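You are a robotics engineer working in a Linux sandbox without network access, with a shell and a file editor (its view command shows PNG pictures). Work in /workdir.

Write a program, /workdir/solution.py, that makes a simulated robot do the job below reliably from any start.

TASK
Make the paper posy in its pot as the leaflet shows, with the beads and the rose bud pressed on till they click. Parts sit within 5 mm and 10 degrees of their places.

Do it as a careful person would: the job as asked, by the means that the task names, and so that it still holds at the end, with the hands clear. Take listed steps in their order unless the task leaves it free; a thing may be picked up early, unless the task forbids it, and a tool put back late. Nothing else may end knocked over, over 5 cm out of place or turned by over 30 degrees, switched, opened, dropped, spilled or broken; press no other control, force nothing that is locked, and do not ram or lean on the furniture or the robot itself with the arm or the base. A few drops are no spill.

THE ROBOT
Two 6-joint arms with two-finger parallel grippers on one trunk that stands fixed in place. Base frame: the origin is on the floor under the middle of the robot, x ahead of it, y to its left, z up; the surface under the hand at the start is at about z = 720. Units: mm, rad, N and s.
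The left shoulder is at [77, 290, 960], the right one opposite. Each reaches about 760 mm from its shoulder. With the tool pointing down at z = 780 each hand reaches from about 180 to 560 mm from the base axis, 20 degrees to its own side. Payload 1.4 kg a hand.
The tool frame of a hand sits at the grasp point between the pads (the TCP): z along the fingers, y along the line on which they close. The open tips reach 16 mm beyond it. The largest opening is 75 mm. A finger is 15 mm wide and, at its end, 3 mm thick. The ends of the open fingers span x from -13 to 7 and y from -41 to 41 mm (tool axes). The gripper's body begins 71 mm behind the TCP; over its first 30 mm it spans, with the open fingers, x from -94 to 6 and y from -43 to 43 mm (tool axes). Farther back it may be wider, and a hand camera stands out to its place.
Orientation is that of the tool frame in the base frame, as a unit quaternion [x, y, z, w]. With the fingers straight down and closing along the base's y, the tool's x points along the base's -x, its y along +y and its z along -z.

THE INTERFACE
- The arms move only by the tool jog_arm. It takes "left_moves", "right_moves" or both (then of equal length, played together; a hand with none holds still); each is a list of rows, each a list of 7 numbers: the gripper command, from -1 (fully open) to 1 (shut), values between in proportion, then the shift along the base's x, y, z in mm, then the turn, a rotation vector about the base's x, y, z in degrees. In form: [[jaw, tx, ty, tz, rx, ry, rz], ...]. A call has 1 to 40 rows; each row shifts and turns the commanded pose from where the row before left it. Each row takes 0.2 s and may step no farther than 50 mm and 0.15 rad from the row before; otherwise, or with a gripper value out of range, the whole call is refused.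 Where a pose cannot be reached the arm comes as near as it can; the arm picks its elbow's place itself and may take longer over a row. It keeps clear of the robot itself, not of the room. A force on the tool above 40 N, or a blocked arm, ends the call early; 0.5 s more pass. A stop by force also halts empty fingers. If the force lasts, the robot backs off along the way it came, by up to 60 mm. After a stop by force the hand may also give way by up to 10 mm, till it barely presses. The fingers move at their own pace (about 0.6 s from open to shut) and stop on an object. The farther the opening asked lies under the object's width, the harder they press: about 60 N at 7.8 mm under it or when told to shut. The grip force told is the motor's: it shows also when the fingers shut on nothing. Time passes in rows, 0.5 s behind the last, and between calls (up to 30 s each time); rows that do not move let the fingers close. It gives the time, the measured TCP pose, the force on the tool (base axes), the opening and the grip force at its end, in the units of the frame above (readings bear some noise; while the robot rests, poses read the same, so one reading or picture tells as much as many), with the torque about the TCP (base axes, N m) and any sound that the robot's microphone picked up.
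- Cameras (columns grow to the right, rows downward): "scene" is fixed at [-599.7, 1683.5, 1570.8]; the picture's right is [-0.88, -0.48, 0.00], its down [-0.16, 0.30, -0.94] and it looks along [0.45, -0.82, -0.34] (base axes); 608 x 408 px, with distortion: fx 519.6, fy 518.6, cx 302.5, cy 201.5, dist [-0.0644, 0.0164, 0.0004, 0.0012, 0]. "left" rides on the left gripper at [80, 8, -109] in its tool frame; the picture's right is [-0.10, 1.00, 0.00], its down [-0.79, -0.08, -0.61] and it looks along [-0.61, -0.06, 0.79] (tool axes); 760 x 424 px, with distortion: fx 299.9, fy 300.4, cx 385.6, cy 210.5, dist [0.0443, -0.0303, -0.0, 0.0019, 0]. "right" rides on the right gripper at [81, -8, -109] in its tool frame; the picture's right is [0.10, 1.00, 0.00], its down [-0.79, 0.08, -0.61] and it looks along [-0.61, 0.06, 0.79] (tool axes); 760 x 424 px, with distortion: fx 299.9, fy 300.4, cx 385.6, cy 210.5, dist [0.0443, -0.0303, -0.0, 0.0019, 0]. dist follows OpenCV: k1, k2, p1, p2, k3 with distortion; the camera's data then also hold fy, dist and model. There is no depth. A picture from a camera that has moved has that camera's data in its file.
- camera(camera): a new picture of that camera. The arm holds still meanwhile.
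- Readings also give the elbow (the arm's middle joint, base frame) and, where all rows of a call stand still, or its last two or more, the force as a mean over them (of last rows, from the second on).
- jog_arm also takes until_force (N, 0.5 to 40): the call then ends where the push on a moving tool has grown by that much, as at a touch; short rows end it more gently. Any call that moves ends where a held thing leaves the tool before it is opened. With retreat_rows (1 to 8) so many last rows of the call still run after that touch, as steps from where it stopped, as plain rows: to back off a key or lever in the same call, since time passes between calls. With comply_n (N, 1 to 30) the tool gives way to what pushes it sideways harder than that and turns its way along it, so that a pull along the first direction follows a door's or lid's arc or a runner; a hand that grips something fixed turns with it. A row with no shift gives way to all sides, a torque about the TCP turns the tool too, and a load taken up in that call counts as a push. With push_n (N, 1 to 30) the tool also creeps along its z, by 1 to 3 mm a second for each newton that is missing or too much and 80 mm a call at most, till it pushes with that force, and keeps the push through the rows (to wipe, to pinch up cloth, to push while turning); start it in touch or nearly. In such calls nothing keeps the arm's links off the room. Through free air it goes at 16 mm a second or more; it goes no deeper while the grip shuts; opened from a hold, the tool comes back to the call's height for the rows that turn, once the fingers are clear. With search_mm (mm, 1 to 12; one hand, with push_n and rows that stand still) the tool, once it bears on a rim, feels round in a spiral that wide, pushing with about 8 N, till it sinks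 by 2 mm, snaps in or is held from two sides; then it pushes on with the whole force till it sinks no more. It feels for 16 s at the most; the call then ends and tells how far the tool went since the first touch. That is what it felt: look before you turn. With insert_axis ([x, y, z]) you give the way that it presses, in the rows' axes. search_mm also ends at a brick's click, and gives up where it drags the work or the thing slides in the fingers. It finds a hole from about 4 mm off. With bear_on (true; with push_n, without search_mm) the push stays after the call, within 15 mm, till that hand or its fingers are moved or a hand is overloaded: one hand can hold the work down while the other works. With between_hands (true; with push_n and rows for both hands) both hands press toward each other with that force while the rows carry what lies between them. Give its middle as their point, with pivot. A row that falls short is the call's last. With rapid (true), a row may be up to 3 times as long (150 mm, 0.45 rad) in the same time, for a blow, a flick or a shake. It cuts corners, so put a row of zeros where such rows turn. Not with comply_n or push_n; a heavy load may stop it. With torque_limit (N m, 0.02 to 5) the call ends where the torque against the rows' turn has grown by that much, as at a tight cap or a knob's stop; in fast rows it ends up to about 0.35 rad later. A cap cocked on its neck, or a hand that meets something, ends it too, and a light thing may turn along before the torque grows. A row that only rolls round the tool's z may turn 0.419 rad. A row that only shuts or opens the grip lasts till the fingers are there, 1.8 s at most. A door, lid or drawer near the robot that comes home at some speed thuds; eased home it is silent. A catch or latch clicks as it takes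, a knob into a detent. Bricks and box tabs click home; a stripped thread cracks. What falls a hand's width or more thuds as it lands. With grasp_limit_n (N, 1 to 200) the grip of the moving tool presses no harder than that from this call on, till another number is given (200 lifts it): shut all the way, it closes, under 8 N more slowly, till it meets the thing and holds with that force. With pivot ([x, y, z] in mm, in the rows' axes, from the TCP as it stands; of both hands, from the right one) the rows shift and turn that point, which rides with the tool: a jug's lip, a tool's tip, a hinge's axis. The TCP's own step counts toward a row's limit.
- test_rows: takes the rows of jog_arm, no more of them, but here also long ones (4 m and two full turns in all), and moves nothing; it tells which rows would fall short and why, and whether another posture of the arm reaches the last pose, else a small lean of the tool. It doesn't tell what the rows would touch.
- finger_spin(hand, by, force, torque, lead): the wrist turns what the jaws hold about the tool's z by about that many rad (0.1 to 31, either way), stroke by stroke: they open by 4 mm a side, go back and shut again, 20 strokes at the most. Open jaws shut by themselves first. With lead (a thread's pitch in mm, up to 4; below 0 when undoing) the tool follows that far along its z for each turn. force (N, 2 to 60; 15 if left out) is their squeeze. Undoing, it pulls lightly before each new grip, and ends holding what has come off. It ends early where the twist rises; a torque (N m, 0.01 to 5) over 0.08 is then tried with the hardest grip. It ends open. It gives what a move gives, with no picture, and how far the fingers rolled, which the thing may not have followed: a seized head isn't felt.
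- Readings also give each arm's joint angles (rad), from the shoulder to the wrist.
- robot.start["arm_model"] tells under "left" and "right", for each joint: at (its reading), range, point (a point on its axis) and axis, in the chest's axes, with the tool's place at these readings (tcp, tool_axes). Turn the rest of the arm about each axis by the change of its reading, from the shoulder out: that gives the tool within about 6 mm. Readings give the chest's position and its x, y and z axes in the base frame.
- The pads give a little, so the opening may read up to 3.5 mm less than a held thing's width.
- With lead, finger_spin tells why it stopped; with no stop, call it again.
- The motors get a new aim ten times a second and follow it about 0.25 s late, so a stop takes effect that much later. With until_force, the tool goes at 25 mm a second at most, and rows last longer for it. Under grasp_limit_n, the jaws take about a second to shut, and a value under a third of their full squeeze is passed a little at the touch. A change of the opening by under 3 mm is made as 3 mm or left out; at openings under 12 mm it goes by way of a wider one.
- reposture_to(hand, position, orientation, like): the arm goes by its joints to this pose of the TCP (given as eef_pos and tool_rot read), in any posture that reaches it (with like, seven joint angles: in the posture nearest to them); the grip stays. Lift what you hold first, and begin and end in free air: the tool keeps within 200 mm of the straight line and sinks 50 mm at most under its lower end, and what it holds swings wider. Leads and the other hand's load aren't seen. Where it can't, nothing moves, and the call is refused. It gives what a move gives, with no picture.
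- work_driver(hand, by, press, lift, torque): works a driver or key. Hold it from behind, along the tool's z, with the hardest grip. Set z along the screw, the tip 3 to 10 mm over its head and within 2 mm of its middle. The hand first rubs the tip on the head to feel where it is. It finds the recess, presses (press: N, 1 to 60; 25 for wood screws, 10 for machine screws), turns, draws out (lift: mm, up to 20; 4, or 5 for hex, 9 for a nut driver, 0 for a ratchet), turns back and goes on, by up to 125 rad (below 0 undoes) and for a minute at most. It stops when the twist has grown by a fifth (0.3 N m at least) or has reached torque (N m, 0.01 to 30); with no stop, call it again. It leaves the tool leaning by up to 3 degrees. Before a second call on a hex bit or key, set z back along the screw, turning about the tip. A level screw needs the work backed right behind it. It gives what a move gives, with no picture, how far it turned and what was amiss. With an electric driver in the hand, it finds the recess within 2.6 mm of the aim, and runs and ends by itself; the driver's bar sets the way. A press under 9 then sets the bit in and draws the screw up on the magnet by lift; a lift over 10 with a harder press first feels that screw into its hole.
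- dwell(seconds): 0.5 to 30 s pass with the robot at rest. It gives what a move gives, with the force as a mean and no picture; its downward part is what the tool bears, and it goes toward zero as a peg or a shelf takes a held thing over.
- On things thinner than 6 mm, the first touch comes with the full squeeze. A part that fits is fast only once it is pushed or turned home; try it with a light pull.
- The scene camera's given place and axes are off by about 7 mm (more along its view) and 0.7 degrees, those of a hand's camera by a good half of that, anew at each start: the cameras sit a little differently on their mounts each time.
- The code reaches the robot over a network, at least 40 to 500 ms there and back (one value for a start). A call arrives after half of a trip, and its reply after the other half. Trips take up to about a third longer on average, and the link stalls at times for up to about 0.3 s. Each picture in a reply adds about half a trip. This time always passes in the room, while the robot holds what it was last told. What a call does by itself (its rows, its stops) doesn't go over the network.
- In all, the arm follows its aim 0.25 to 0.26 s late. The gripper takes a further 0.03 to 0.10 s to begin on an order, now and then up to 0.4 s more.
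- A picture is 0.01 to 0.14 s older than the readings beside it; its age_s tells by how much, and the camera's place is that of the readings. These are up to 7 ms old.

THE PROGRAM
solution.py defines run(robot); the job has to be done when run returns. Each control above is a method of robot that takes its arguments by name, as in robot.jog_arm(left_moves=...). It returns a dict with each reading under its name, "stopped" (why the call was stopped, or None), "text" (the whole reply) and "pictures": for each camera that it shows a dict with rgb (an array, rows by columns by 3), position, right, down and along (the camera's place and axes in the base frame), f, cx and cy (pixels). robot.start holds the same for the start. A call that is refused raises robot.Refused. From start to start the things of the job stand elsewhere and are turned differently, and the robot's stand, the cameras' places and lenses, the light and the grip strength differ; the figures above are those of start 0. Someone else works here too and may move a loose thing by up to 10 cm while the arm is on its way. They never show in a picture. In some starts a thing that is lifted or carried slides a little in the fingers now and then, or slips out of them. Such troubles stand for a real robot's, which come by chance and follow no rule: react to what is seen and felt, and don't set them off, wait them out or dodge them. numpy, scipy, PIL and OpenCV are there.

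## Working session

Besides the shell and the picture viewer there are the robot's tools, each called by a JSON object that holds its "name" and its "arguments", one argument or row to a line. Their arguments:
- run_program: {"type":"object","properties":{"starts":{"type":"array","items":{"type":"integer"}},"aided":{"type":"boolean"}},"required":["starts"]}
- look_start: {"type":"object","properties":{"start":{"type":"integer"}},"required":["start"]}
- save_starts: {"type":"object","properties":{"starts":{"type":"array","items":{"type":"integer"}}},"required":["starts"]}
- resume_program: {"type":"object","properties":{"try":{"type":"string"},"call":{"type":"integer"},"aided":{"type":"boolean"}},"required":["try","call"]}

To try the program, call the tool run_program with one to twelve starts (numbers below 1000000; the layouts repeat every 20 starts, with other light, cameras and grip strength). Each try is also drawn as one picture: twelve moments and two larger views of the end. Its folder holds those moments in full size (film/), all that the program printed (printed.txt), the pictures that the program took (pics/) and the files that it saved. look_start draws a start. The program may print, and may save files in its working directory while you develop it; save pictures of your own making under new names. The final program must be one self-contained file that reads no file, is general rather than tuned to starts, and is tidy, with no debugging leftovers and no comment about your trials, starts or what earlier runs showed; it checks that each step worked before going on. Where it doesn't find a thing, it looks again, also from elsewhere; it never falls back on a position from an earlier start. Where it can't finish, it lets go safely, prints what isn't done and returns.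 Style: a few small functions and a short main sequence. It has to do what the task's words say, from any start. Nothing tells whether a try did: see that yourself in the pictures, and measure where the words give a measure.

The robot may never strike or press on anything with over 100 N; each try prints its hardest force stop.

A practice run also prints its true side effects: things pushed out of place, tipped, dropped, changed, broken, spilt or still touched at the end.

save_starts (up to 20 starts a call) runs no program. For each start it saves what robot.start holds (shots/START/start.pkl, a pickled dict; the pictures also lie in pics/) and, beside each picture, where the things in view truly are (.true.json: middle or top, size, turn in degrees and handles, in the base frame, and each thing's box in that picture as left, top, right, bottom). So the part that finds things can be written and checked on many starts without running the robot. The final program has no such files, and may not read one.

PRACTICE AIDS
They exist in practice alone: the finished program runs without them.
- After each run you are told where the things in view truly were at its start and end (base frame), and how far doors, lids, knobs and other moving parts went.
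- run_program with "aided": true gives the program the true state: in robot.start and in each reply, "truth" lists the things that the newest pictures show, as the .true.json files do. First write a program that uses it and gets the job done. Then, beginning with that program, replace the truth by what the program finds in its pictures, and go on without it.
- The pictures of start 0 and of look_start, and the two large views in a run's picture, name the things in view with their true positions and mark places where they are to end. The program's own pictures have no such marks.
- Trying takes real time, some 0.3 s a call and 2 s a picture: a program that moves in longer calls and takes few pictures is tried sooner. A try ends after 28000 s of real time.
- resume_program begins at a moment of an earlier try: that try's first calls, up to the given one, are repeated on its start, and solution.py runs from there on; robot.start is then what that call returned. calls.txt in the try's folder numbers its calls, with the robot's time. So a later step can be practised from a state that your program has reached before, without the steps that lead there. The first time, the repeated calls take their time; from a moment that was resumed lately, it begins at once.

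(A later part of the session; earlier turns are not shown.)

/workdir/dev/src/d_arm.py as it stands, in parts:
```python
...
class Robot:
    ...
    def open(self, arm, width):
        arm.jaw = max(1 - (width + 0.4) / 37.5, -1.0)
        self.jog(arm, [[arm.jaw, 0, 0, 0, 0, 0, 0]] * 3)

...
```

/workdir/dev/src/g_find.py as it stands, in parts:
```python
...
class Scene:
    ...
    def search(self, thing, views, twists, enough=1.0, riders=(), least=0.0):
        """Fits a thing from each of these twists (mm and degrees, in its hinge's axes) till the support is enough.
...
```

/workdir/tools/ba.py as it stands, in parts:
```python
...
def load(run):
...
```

{"name": "run_program", "arguments": {
  "starts": [44,46,48,49,50,51,52,62]
}}

```text
start 44: the program ran to its end; ended at 1754 s after 894 calls; force stops 0; side effects: none; picture: runs/031_start44/film.png
truly, at the start (base frame, mm): posy pot middle [552.0, -202.0, 763.0], turned 107.0 degrees; paper leaf middle [539.0, -307.0, 782.0], turned 0.0 degrees; paper leaf middle [539.0, -373.0, 782.0], turned 0.0 degrees; paper leaf middle [539.0, -439.0, 782.0], turned 0.0 degrees; short stem middle [540.0, 102.0, 770.0], turned -90.0 degrees; star flower middle [659.0, -436.0, 728.0], turned 127.0 degrees; short stem middle [540.0, 52.0, 770.0], turned -90.0 degrees; star flower middle [436.0, -284.0, 728.0], turned 44.0 degrees; short stem middle [540.0, 2.0, 770.0], turned -90.0 degrees; star flower middle [425.0, -477.0, 728.0], turned -145.0 degrees; long stem middle [540.0, -48.0, 791.0], turned -90.0 degrees; rose calyx middle [694.0, 116.0, 725.0], turned 109.0 degrees; large petal cup middle [370.0, -96.0, 733.0], turned 37.0 degrees; middle petal cup middle [446.0, 52.0, 733.0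], turned -99.0 degrees; small petal cup middle [393.0, -396.0, 732.0], turned 35.0 degrees; yellow bead middle [400.0, -31.0, 727.0], turned -83.0 degrees
truly, at the end (base frame, mm): posy pot middle [396.0, -98.0, 763.0], turned -119.0 degrees; paper leaf middle [455.0, -63.0, 821.0], turned 31.0 degrees; paper leaf middle [398.0, -167.0, 821.0], turned 91.0 degrees; paper leaf middle [336.0, -65.0, 821.0], turned -29.0 degrees; short stem middle [395.0, -60.0, 823.0], turned 136.0 degrees; star flower middle [445.0, -126.0, 858.0], turned 154.0 degrees; short stem middle [363.0, -119.0, 823.0], turned 155.0 degrees; star flower middle [394.0, -42.0, 858.0], turned 152.0 degrees; short stem middle [430.0, -117.0, 823.0], turned -102.0 degrees; star flower middle [348.0, -128.0, 858.0], turned 162.0 degrees; long stem middle [395.0, -98.0, 848.0], turned -131.0 degrees; rose calyx middle [397.0, -98.0, 890.0], turned -3.0 degrees; large petal cup middle [395.0, -98.0, 902.0], turned 36.0 degrees; middle petal cup middle [395.0, -98.0, 906.0], turned 34.0 degrees; small petal cup middle [395.0, -98.0, 910.0], turned -42.0 degrees; yellow bead middle [347.0, -129.0, 862.0], turned -81.0 degrees
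At 1602 s: the bud lies the other way round.
The posy is finished.

start 46: the program ran to its end; ended at 2299 s after 1013 calls; force stops 0; side effects: none; picture: runs/031_start46/film.png
truly, at the start (base frame, mm): posy pot middle [521.0, -175.0, 763.0], turned -84.0 degrees; paper leaf middle [489.0, -307.0, 782.0], turned 0.0 degrees; paper leaf middle [489.0, -373.0, 782.0], turned 0.0 degrees; paper leaf middle [489.0, -439.0, 782.0], turned 0.0 degrees; short stem middle [490.0, 102.0, 770.0], turned -90.0 degrees; star flower middle [386.0, -6.0, 728.0], turned 40.0 degrees; short stem middle [490.0, 52.0, 770.0], turned -90.0 degrees; star flower middle [401.0, -199.0, 728.0], turned 118.0 degrees; short stem middle [490.0, 2.0, 770.0], turned -90.0 degrees; star flower middle [430.0, -445.0, 728.0], turned 119.0 degrees; long stem middle [490.0, -48.0, 791.0], turned -90.0 degrees; rose calyx middle [380.0, 120.0, 725.0], turned -53.0 degrees; large petal cup middle [272.0, -21.0, 733.0], turned 175.0 degrees; middle petal cup middle [399.0, -101.0, 733.0], turned 74.0 degrees; small petal cup middle [335.0, -169.0, 732.0], turned -112.0 degrees; yellow bead middle [318.0, -228.0, 727.0], turned -18.0 degrees
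truly, at the end (base frame, mm): posy pot middle [376.0, -69.0, 763.0], turned -113.0 degrees; paper leaf middle [430.0, -27.0, 821.0], turned 37.0 degrees; paper leaf middle [313.0, -40.0, 821.0], turned 157.0 degrees; paper leaf middle [384.0, -137.0, 821.0], turned 97.0 degrees; short stem middle [371.0, -30.0, 823.0], turned 7.0 degrees; star flower middle [369.0, -13.0, 858.0], turned -87.0 degrees; short stem middle [345.0, -92.0, 823.0], turned 155.0 degrees; star flower middle [331.0, -103.0, 858.0], turned -17.0 degrees; short stem middle [411.0, -84.0, 823.0], turned -73.0 degrees; star flower middle [427.0, -90.0, 858.0], turned 94.0 degrees; long stem middle [377.0, -69.0, 848.0], turned -105.0 degrees; rose calyx middle [380.0, -68.0, 890.0], turned 21.0 degrees; large petal cup middle [378.0, -69.0, 902.0], turned -133.0 degrees; middle petal cup middle [378.0, -69.0, 906.0], turned 53.0 degrees; small petal cup middle [378.0, -69.0, 910.0], turned -60.0 degrees; yellow bead middle [330.0, -103.0, 862.0], turned -151.0 degrees
At 288 s: the pot isn't where it should be.
At 1897 s: the large cup has turned in the fingers.
The posy is finished.

start 48: the program ran to its end; ended at 1597 s after 820 calls; force stops 0; side effects: none; picture: runs/031_start48/film.png
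truly, at the start (base frame, mm): posy pot middle [503.0, -96.0, 763.0], turned -168.0 degrees; paper leaf middle [489.0, -207.0, 782.0], turned 0.0 degrees; paper leaf middle [489.0, -273.0, 782.0], turned 0.0 degrees; paper leaf middle [489.0, -339.0, 782.0], turned 0.0 degrees; short stem middle [490.0, 202.0, 770.0], turned -90.0 degrees; star flower middle [545.0, -363.0, 728.0], turned -78.0 degrees; short stem middle [490.0, 152.0, 770.0], turned -90.0 degrees; star flower middle [353.0, -364.0, 728.0], turned -122.0 degrees; short stem middle [490.0, 102.0, 770.0], turned -90.0 degrees; star flower middle [442.0, -331.0, 728.0], turned 114.0 degrees; long stem middle [490.0, 52.0, 791.0], turned -90.0 degrees; rose calyx middle [392.0, 169.0, 725.0], turned -32.0 degrees; large petal cup middle [339.0, 58.0, 733.0], turned -177.0 degrees; middle petal cup middle [364.0, -94.0, 733.0], turned -152.0 degrees; small petal cup middle [385.0, -252.0, 732.0], turned 8.0 degrees; yellow bead middle [543.0, 86.0, 727.0], turned -94.0 degrees
truly, at the end (base frame, mm): posy pot middle [379.0, -94.0, 763.0], turned 123.0 degrees; paper leaf middle [317.0, -63.0, 821.0], turned 153.0 degrees; paper leaf middle [436.0, -56.0, 821.0], turned -147.0 degrees; paper leaf middle [383.0, -162.0, 821.0], turned -87.0 degrees; short stem middle [377.0, -55.0, 823.0], turned -5.0 degrees; star flower middle [376.0, -37.0, 858.0], turned 36.0 degrees; short stem middle [346.0, -115.0, 823.0], turned -174.0 degrees; star flower middle [332.0, -125.0, 858.0], turned 157.0 degrees; short stem middle [413.0, -111.0, 823.0], turned -116.0 degrees; star flower middle [429.0, -119.0, 858.0], turned 105.0 degrees; long stem middle [377.0, -94.0, 848.0], turned -117.0 degrees; rose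 calyx middle [377.0, -96.0, 890.0], turned -83.0 degrees; large petal cup middle [377.0, -95.0, 902.0], turned -142.0 degrees; middle petal cup middle [376.0, -95.0, 906.0], turned -24.0 degrees; small petal cup middle [376.0, -94.0, 910.0], turned -147.0 degrees; yellow bead middle [376.0, -36.0, 862.0], turned -175.0 degrees
At 976 s: the left arm can't reach that far.
At 1329 s: the small cup isn't where it should be.
The posy is finished.

start 49: the program ran to its end; ended at 1857 s after 931 calls; force stops 0; side effects: none; picture: runs/031_start49/film.png
truly, at the start (base frame, mm): posy pot middle [641.0, -493.0, 763.0], turned -148.0 degrees; paper leaf middle [539.0, -307.0, 782.0], turned 0.0 degrees; paper leaf middle [539.0, -373.0, 782.0], turned 0.0 degrees; paper leaf middle [539.0, -439.0, 782.0], turned 0.0 degrees; short stem middle [540.0, 102.0, 770.0], turned -90.0 degrees; star flower middle [372.0, -65.0, 728.0], turned -141.0 degrees; short stem middle [540.0, 52.0, 770.0], turned -90.0 degrees; star flower middle [550.0, -209.0, 728.0], turned 171.0 degrees; short stem middle [540.0, 2.0, 770.0], turned -90.0 degrees; star flower middle [467.0, -370.0, 728.0], turned 127.0 degrees; long stem middle [540.0, -48.0, 791.0], turned -90.0 degrees; rose calyx middle [447.0, 75.0, 725.0], turned 122.0 degrees; large petal cup middle [357.0, 113.0, 733.0], turned -15.0 degrees; middle petal cup middle [591.0, -15.0, 733.0], turned 171.0 degrees; small petal cup middle [388.0, -358.0, 732.0], turned -118.0 degrees; yellow bead middle [440.0, -215.0, 727.0], turned -20.0 degrees
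truly, at the end (base frame, mm): posy pot middle [398.0, -94.0, 763.0], turned 122.0 degrees; paper leaf middle [456.0, -57.0, 821.0], turned -148.0 degrees; paper leaf middle [337.0, -61.0, 821.0], turned 152.0 degrees; paper leaf middle [401.0, -162.0, 821.0], turned 92.0 degrees; short stem middle [365.0, -115.0, 823.0], turned -173.0 degrees; star flower middle [351.0, -125.0, 858.0], turned 94.0 degrees; short stem middle [396.0, -55.0, 823.0], turned 174.0 degrees; star flower middle [447.0, -120.0, 858.0], turned 153.0 degrees; short stem middle [432.0, -112.0, 823.0], turned -102.0 degrees; star flower middle [396.0, -37.0, 858.0], turned 139.0 degrees; long stem middle [398.0, -92.0, 848.0], turned -117.0 degrees; rose calyx middle [398.0, -89.0, 890.0], turned 109.0 degrees; large petal cup middle [399.0, -91.0, 902.0], turned -161.0 degrees; middle petal cup middle [398.0, -91.0, 906.0], turned 138.0 degrees; small petal cup middle [398.0, -91.0, 910.0], turned -114.0 degrees; yellow bead middle [350.0, -125.0, 862.0], turned 50.0 degrees
At 830 s: the star flower isn't where it should be.
At 1189 s: the bead doesn't go in.
The posy is finished.

start 50: the program ran to its end; ended at 2177 s after 940 calls; force stops 3, the hardest at 40 N; side effects: none; picture: runs/031_start50/film.png
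truly, at the start (base frame, mm): posy pot middle [635.0, -415.0, 763.0], turned -105.0 degrees; paper leaf middle [489.0, -257.0, 782.0], turned 0.0 degrees; paper leaf middle [489.0, -323.0, 782.0], turned 0.0 degrees; paper leaf middle [489.0, -389.0, 782.0], turned 0.0 degrees; short stem middle [490.0, 152.0, 770.0], turned -90.0 degrees; star flower middle [468.0, -154.0, 728.0], turned -164.0 degrees; short stem middle [490.0, 102.0, 770.0], turned -90.0 degrees; star flower middle [344.0, -159.0, 728.0], turned -44.0 degrees; short stem middle [490.0, 52.0, 770.0], turned -90.0 degrees; star flower middle [307.0, -263.0, 728.0], turned 63.0 degrees; long stem middle [490.0, 2.0, 791.0], turned -90.0 degrees; rose calyx middle [312.0, -82.0, 725.0], turned -83.0 degrees; large petal cup middle [304.0, 25.0, 733.0], turned -94.0 degrees; middle petal cup middle [320.0, 100.0, 733.0], turned -171.0 degrees; small petal cup middle [544.0, -236.0, 732.0], turned -141.0 degrees; yellow bead middle [397.0, 63.0, 727.0], turned -88.0 degrees
truly, at the end (base frame, mm): posy pot middle [399.0, -83.0, 763.0], turned -114.0 degrees; paper leaf middle [336.0, -55.0, 821.0], turned 156.0 degrees; paper leaf middle [405.0, -152.0, 821.0], turned -84.0 degrees; paper leaf middle [455.0, -42.0, 821.0], turned -144.0 degrees; short stem middle [395.0, -44.0, 823.0], turned 7.0 degrees; star flower middle [354.0, -117.0, 858.0], turned 31.0 degrees; short stem middle [368.0, -106.0, 823.0], turned -174.0 degrees; star flower middle [393.0, -27.0, 858.0], turned -18.0 degrees; short stem middle [435.0, -99.0, 823.0], turned -108.0 degrees; star flower middle [451.0, -105.0, 858.0], turned 154.0 degrees; long stem middle [399.0, -83.0, 848.0], turned -178.0 degrees; rose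 calyx middle [401.0, -85.0, 890.0], turned -59.0 degrees; large petal cup middle [400.0, -83.0, 902.0], turned 172.0 degrees; middle petal cup middle [400.0, -83.0, 906.0], turned 52.0 degrees; small petal cup middle [400.0, -83.0, 909.0], turned 81.0 degrees; yellow bead middle [353.0, -117.0, 862.0], turned -132.0 degrees
At 165 s: there is no clear way for the right arm.
At 217 s: the right arm was stopped: stopped in row 8 (right hand): the held thing left the tool; the commanded pose is now the measured one.
At 352 s: the right arm was stopped: stopped in row 9 (right hand): the force on the tool passed its limit at 40 N (the readings are from after the stop); the commanded pose is now the measured one.
At 360 s: the right arm was stopped: stopped in row 10 (right hand): the force on the tool passed its limit at 40 N (the readings are from after the stop); the commanded pose is now the measured one.
At 1336 s: the pot isn't where it should be.
At 1384 s: the pot isn't where it should be.
The posy is finished.

start 51: the program ran to its end; ended at 1993 s after 850 calls; force stops 0; side effects: none; picture: runs/031_start51/film.png
truly, at the start (base frame, mm): posy pot middle [554.0, -94.0, 763.0], turned 93.0 degrees; paper leaf middle [539.0, -207.0, 782.0], turned 0.0 degrees; paper leaf middle [539.0, -273.0, 782.0], turned 0.0 degrees; paper leaf middle [539.0, -339.0, 782.0], turned 0.0 degrees; short stem middle [540.0, 202.0, 770.0], turned -90.0 degrees; star flower middle [377.0, 35.0, 728.0], turned -13.0 degrees; short stem middle [540.0, 152.0, 770.0], turned -90.0 degrees; star flower middle [378.0, -280.0, 728.0], turned -139.0 degrees; short stem middle [540.0, 102.0, 770.0], turned -90.0 degrees; star flower middle [387.0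, -366.0, 728.0], turned -177.0 degrees; long stem middle [540.0, 52.0, 791.0], turned -90.0 degrees; rose calyx middle [366.0, 114.0, 725.0], turned 44.0 degrees; large petal cup middle [347.0, -56.0, 733.0], turned 81.0 degrees; middle petal cup middle [474.0, 15.0, 733.0], turned 90.0 degrees; small petal cup middle [452.0, -234.0, 732.0], turned -132.0 degrees; yellow bead middle [458.0, -37.0, 727.0], turned -10.0 degrees
truly, at the end (base frame, mm): posy pot middle [398.0, -99.0, 763.0], turned -120.0 degrees; paper leaf middle [399.0, -168.0, 821.0], turned -90.0 degrees; paper leaf middle [458.0, -65.0, 821.0], turned 30.0 degrees; paper leaf middle [338.0, -64.0, 821.0], turned -30.0 degrees; short stem middle [398.0, -60.0, 823.0], turned 2.0 degrees; star flower middle [397.0, -43.0, 858.0], turned -142.0 degrees; short stem middle [364.0, -118.0, 823.0], turned 162.0 degrees; star flower middle [446.0, -127.0, 858.0], turned 153.0 degrees; short stem middle [431.0, -118.0, 823.0], turned -122.0 degrees; star flower middle [350.0, -127.0, 858.0], turned 92.0 degrees; long stem middle [398.0, -99.0, 848.0], turned 180.0 degrees; rose calyx middle [400.0, -98.0, 890.0], turned 22.0 degrees; large petal cup middle [398.0, -99.0, 902.0], turned 26.0 degrees; middle petal cup middle [398.0, -99.0, 906.0], turned 87.0 degrees; small petal cup middle [398.0, -99.0, 909.0], turned -136.0 degrees; yellow bead middle [447.0, -127.0, 862.0], turned -85.0 degrees
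At 151 s: the large cup isn't where it should be.
The posy is finished.

start 52: the program ran to its end; ended at 1668 s after 852 calls; force stops 0; side effects: none; picture: runs/031_start52/film.png
truly, at the start (base frame, mm): posy pot middle [493.0, -44.0, 763.0], turned 104.0 degrees; paper leaf middle [489.0, -207.0, 782.0], turned 0.0 degrees; paper leaf middle [489.0, -273.0, 782.0], turned 0.0 degrees; paper leaf middle [489.0, -339.0, 782.0], turned 0.0 degrees; short stem middle [490.0, 202.0, 770.0], turned -90.0 degrees; star flower middle [410.0, -337.0, 728.0], turned 132.0 degrees; short stem middle [490.0, 152.0, 770.0], turned -90.0 degrees; star flower middle [296.0, -351.0, 728.0], turned -169.0 degrees; short stem middle [490.0, 102.0, 770.0], turned -90.0 degrees; star flower middle [665.0, -361.0, 728.0], turned -7.0 degrees; long stem middle [490.0, 52.0, 791.0], turned -90.0 degrees; rose calyx middle [417.0, 161.0, 725.0], turned 133.0 degrees; large petal cup middle [311.0, 0.0, 733.0], turned -179.0 degrees; middle petal cup middle [384.0, -110.0, 733.0], turned -122.0 degrees; small petal cup middle [525.0, -144.0, 732.0], turned 20.0 degrees; yellow bead middle [562.0, -269.0, 727.0], turned -140.0 degrees
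truly, at the end (base frame, mm): posy pot middle [406.0, -99.0, 763.0], turned -119.0 degrees; paper leaf middle [409.0, -168.0, 821.0], turned 91.0 degrees; paper leaf middle [345.0, -67.0, 821.0], turned -29.0 degrees; paper leaf middle [464.0, -61.0, 821.0], turned 31.0 degrees; short stem middle [405.0, -60.0, 823.0], turned 134.0 degrees; star flower middle [404.0, -43.0, 858.0], turned 142.0 degrees; short stem middle [373.0, -119.0, 823.0], turned 155.0 degrees; star flower middle [358.0, -129.0, 858.0], turned 92.0 degrees; short stem middle [440.0, -117.0, 823.0], turned -118.0 degrees; star flower middle [455.0, -125.0, 858.0], turned -83.0 degrees; long stem middle [405.0, -100.0, 848.0], turned -134.0 degrees; rose calyx middle [406.0, -99.0, 890.0], turned 50.0 degrees; large petal cup middle [405.0, -101.0, 902.0], turned 55.0 degrees; middle petal cup middle [405.0, -101.0, 906.0], turned -89.0 degrees; small petal cup middle [404.0, -101.0, 910.0], turned 5.0 degrees; yellow bead middle [456.0, -126.0, 862.0], turned -37.0 degrees
At 1327 s: the middle cup isn't where it should be.
The posy is finished.

start 62: the program ran to its end; ended at 1877 s after 961 calls; force stops 0; side effects: none; picture: runs/031_start62/film.png
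truly, at the start (base frame, mm): posy pot middle [536.0, -174.0, 763.0], turned -11.0 degrees; paper leaf middle [539.0, -307.0, 782.0], turned 0.0 degrees; paper leaf middle [539.0, -373.0, 782.0], turned 0.0 degrees; paper leaf middle [539.0, -439.0, 782.0], turned 0.0 degrees; short stem middle [540.0, 102.0, 770.0], turned -90.0 degrees; star flower middle [462.0, -312.0, 728.0], turned -75.0 degrees; short stem middle [540.0, 52.0, 770.0], turned -90.0 degrees; star flower middle [447.0, -460.0, 728.0], turned 17.0 degrees; short stem middle [540.0, 2.0, 770.0], turned -90.0 degrees; star flower middle [437.0, -229.0, 728.0], turned 84.0 degrees; rose calyx middle [436.0, 63.0, 725.0], turned -42.0 degrees; large petal cup middle [385.0, -28.0, 733.0], turned -21.0 degrees; middle petal cup middle [725.0, 94.0, 733.0], turned -23.0 degrees; small petal cup middle [691.0, -455.0, 732.0], turned 96.0 degrees; yellow bead middle [366.0, -279.0, 727.0], turned -147.0 degrees; yellow bead middle [666.0, 153.0, 727.0], turned 106.0 degrees
truly, at the end (base frame, mm): posy pot middle [398.0, -92.0, 763.0], turned -117.0 degrees; paper leaf middle [456.0, -55.0, 821.0], turned -147.0 degrees; paper leaf middle [338.0, -58.0, 821.0], turned 153.0 degrees; paper leaf middle [401.0, -161.0, 821.0], turned -87.0 degrees; short stem middle [366.0, -113.0, 823.0], turned 156.0 degrees; star flower middle [396.0, -36.0, 858.0], turned -110.0 degrees; short stem middle [397.0, -53.0, 823.0], turned 142.0 degrees; star flower middle [448.0, -118.0, 858.0], turned 95.0 degrees; short stem middle [433.0, -110.0, 823.0], turned -120.0 degrees; star flower middle [351.0, -123.0, 858.0], turned -71.0 degrees; long stem middle [398.0, -92.0, 848.0], turned -115.0 degrees; rose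 calyx middle [400.0, -93.0, 890.0], turned -49.0 degrees; large petal cup middle [398.0, -92.0, 902.0], turned -59.0 degrees; middle petal cup middle [399.0, -92.0, 906.0], turned -78.0 degrees; small petal cup middle [398.0, -92.0, 909.0], turned 40.0 degrees; yellow bead middle [351.0, -123.0, 862.0], turned -134.0 degrees
At 177 s: the pot isn't where it should be.
The posy is finished.
```

```bash
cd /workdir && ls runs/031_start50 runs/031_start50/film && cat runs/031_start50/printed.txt
```

```text
runs/031_start50:
calls.txt
film
film.png
pics
printed.txt
solution.py

runs/031_start50/film:
00_0s.png
01_64s.png
02_113s.png
03_221s.png
04_349s.png
05_490s.png
06_776s.png
07_1016s.png
08_1259s.png
09_1558s.png
10_1821s.png
11_2177s.png
At 165 s: there is no clear way for the right arm.
At 217 s: the right arm was stopped: stopped in row 8 (right hand): the held thing left the tool; the commanded pose is now the measured one.
At 352 s: the right arm was stopped: stopped in row 9 (right hand): the force on the tool passed its limit at 40 N (the readings are from after the stop); the commanded pose is now the measured one.
At 360 s: the right arm was stopped: stopped in row 10 (right hand): the force on the tool passed its limit at 40 N (the readings are from after the stop); the commanded pose is now the measured one.
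At 1336 s: the pot isn't where it should be.
At 1384 s: the pot isn't where it should be.
The posy is finished.
```

View /workdir/runs/031_start50/film.png

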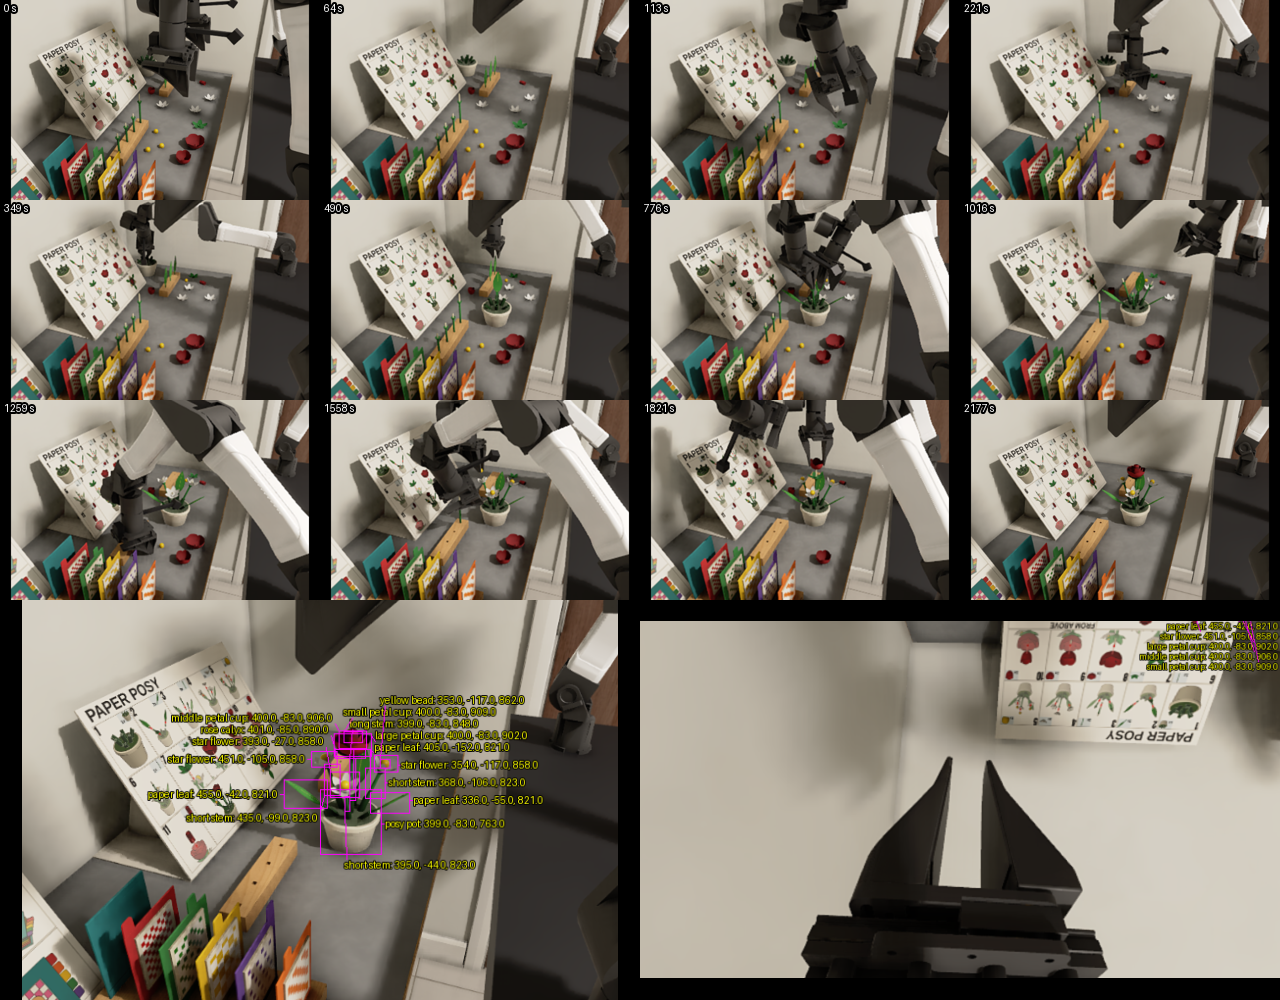

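```bash
cd /workdir && awk 'NR>=60 && NR<=150' runs/031_start50/calls.txt | cut -c1-220; python - <<'E'
from PIL import Image
import glob
ims=[]
for s in [44,46,48,49,50,51,52,62]:
    f=sorted(glob.glob(f'runs/031_start{s}/film/11_*.png'))[0]
    ims.append(Image.open(f).convert('RGB'))
print([i.size for i in ims])
E
```

```text
60 165.7 s camera
61 168.0 s jog_arm
62 170.0 s jog_arm
63 176.8 s jog_arm
64 177.3 s camera
65 180.3 s jog_arm
66 181.7 s jog_arm
67 183.4 s jog_arm
68 186.6 s jog_arm
69 187.1 s camera
70 189.4 s jog_arm
71 197.0 s jog_arm
72 197.4 s camera
73 200.1 s jog_arm
74 200.6 s camera
75 202.6 s jog_arm
76 203.9 s jog_arm
77 205.3 s jog_arm
78 209.3 s jog_arm
79 210.6 s jog_arm
80 213.6 s jog_arm
81 214.1 s camera
82 217.2 s jog_arm
83 219.2 s jog_arm
84 220.9 s jog_arm
85 222.9 s jog_arm
86 224.9 s jog_arm
87 228.4 s jog_arm
88 228.8 s camera
89 230.6 s jog_arm
90 234.5 s jog_arm
91 234.9 s camera
92 237.6 s jog_arm
93 242.2 s jog_arm
94 242.7 s camera
95 245.3 s jog_arm
96 245.8 s camera
97 247.8 s jog_arm
98 249.2 s jog_arm
99 250.5 s jog_arm
100 254.7 s jog_arm
101 256.1 s jog_arm
102 259.0 s jog_arm
103 259.5 s camera
104 263.4 s jog_arm
105 263.8 s camera
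106 266.9 s jog_arm
107 268.5 s jog_arm
108 270.3 s jog_arm
109 273.4 s jog_arm
110 273.9 s camera
111 277.6 s jog_arm
112 285.9 s jog_arm
113 286.4 s camera
114 289.2 s jog_arm
115 289.7 s camera
116 291.7 s jog_arm
117 293.1 s jog_arm
118 296.4 s jog_arm
119 297.8 s jog_arm
120 300.8 s jog_arm
121 301.2 s camera
122 310.6 s jog_arm
123 315.4 s jog_arm
124 315.8 s camera
125 318.9 s jog_arm
126 320.3 s jog_arm
127 322.1 s jog_arm
128 325.2 s jog_arm
129 325.7 s camera
130 328.5 s jog_arm
131 333.9 s jog_arm
132 334.4 s camera
133 338.1 s jog_arm
134 339.6 s jog_arm
135 341.0 s jog_arm
136 341.5 s camera
137 344.2 s jog_arm
138 345.6 s jog_arm
139 348.5 s jog_arm
140 349.9 s jog_arm
141 352.5 s jog_arm
142 354.4 s jog_arm
143 356.6 s jog_arm
144 359.6 s jog_arm
145 361.6 s jog_arm
146 363.5 s jog_arm
147 369.6 s jog_arm
148 370.1 s camera
149 378.0 s jog_arm
150 379.7 s jog_arm
[(640, 400), (640, 400), (640, 400), (640, 400), (640, 400), (640, 400), (640, 400), (640, 400)]
```

View /workdir/runs/031_start50/film/04_349s.png

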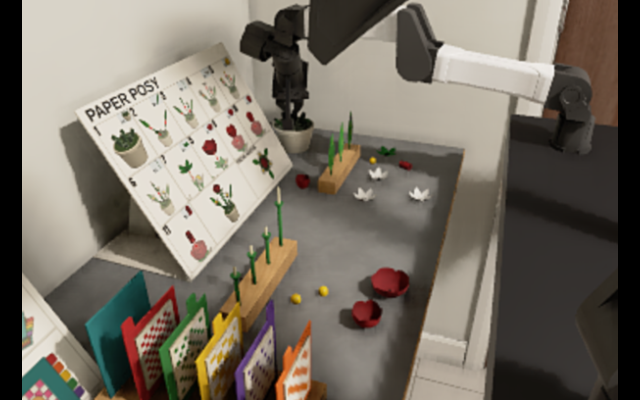

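```bash
cd /workdir && python - <<'E'
from PIL import Image
import glob, numpy as np
tiles=[]
for s in [44,46,48,49,50,51,52,62]:
    f=sorted(glob.glob(f'runs/031_start{s}/film/11_*.png'))[0]
    im=Image.open(f).convert('RGB')
    a=np.asarray(im).astype(int)
    red=(a[...,0]>70)&(a[...,0]>2.2*a[...,1])&(a[...,0]>2*a[...,2])
    red[:, :280]=False; red[260:]=False
    ys,xs=np.nonzero(red)
    cx,cy=int(np.median(xs)),int(np.median(ys))
    tiles.append(im.crop((cx-70,cy-35,cx+70,cy+140)).resize((350,437),Image.LANCZOS))
W=Image.new('RGB',(1400,874))
for i,t in enumerate(tiles): W.paste(t,((i%4)*350,(i//4)*437))
W.save('view/ends031.png')
E
ls runs/031_start50/pics | sed -n 1,80p | tr '\n' ' '; ls runs/031_start44/pics | tail -12
```

```text
000_left.json 000_left.png 000_right.json 000_right.png 000_scene.json 000_scene.png 005_right.json 005_right.png 008_right.json 008_right.png 010_right.json 010_right.png 013_right.json 013_right.png 015_right.json 015_right.png 018_right.json 018_right.png 020_right.json 020_right.png 023_right.json 023_right.png 025_right.json 025_right.png 028_right.json 028_right.png 031_right.json 031_right.png 035_left.json 035_left.png 038_left.json 038_left.png 040_left.json 040_left.png 043_left.json 043_left.png 045_left.json 045_left.png 048_left.json 048_left.png 050_left.json 050_left.png 053_left.json 053_left.png 055_left.json 055_left.png 058_left.json 058_left.png 061_left.json 061_left.png 066_right.json 066_right.png 069_right.json 069_right.png 077_right.json 077_right.png 082_right.json 082_right.png 088_right.json 088_right.png 092_right.json 092_right.png 094_right.json 094_right.png 1000_right.json 1000_right.png 1001_left.json 1001_left.png 102_right.json 102_right.png 110_right.json 110_right.png 114_right.json 114_right.png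 117_right.json 117_right.png 119_right.json 119_right.png 127_right.json 127_right.png 932_left.json
932_left.png
933_right.json
933_right.png
937_right.json
937_right.png
940_right.json
940_right.png
952_right.json
952_right.png
953_left.json
953_left.png
```

View /workdir/view/ends031.png

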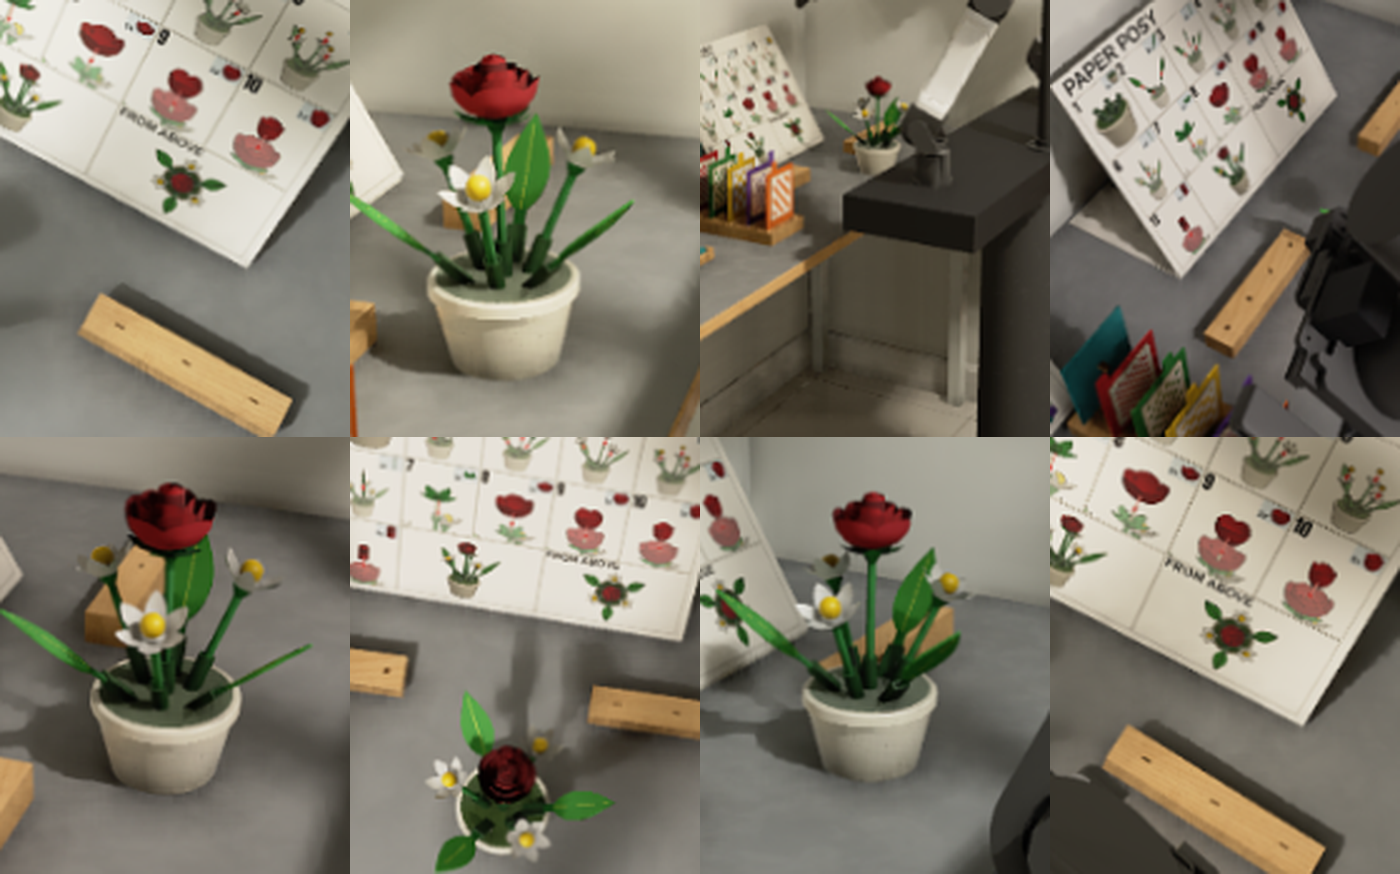

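```bash
cd /workdir && cat > tools/ends.py <<'E'
import sys, glob, json, re, numpy as np
from PIL import Image, ImageDraw
run=sys.argv[1]; items=[a.split(':') for a in sys.argv[2:]]
tiles=[]
for s,x,y in items:
    P=np.array([float(x),float(y),870.])
    fs=sorted(glob.glob(f'runs/{run}_start{s}/pics/*.png'), key=lambda f:int(re.search(r'pics/(\d+)_',f).group(1)))
    for f in fs[-2:]:
        c=json.load(open(f[:-4]+'.json'))
        d=P-np.array(c['position']); z=d@np.array(c['along'])
        fx=c.get('f',c.get('fx'))
        u=c['cx']+fx*(d@np.array(c['right']))/z; v=c['cy']+fx*(d@np.array(c['down']))/z
        r=fx*110/z
        im=Image.open(f).convert('RGB').crop((int(u-r),int(v-r),int(u+r),int(v+r))).resize((350,350),Image.LANCZOS)
        ImageDraw.Draw(im).text((4,4),f'{s} {f.split("/")[-1]}',fill=(255,255,0))
        tiles.append(im)
W=Image.new('RGB',(1400,350*((len(tiles)+3)//4)))
for i,t in enumerate(tiles): W.paste(t,((i%4)*350,(i//4)*350))
W.save(f'view/ends{run}.png')
E
python tools/ends.py 031 44:396:-98 46:376:-69 48:379:-94 49:398:-94 50:399:-83 51:398:-99 52:406:-99 62:398:-92
```

```text
(no output)
```

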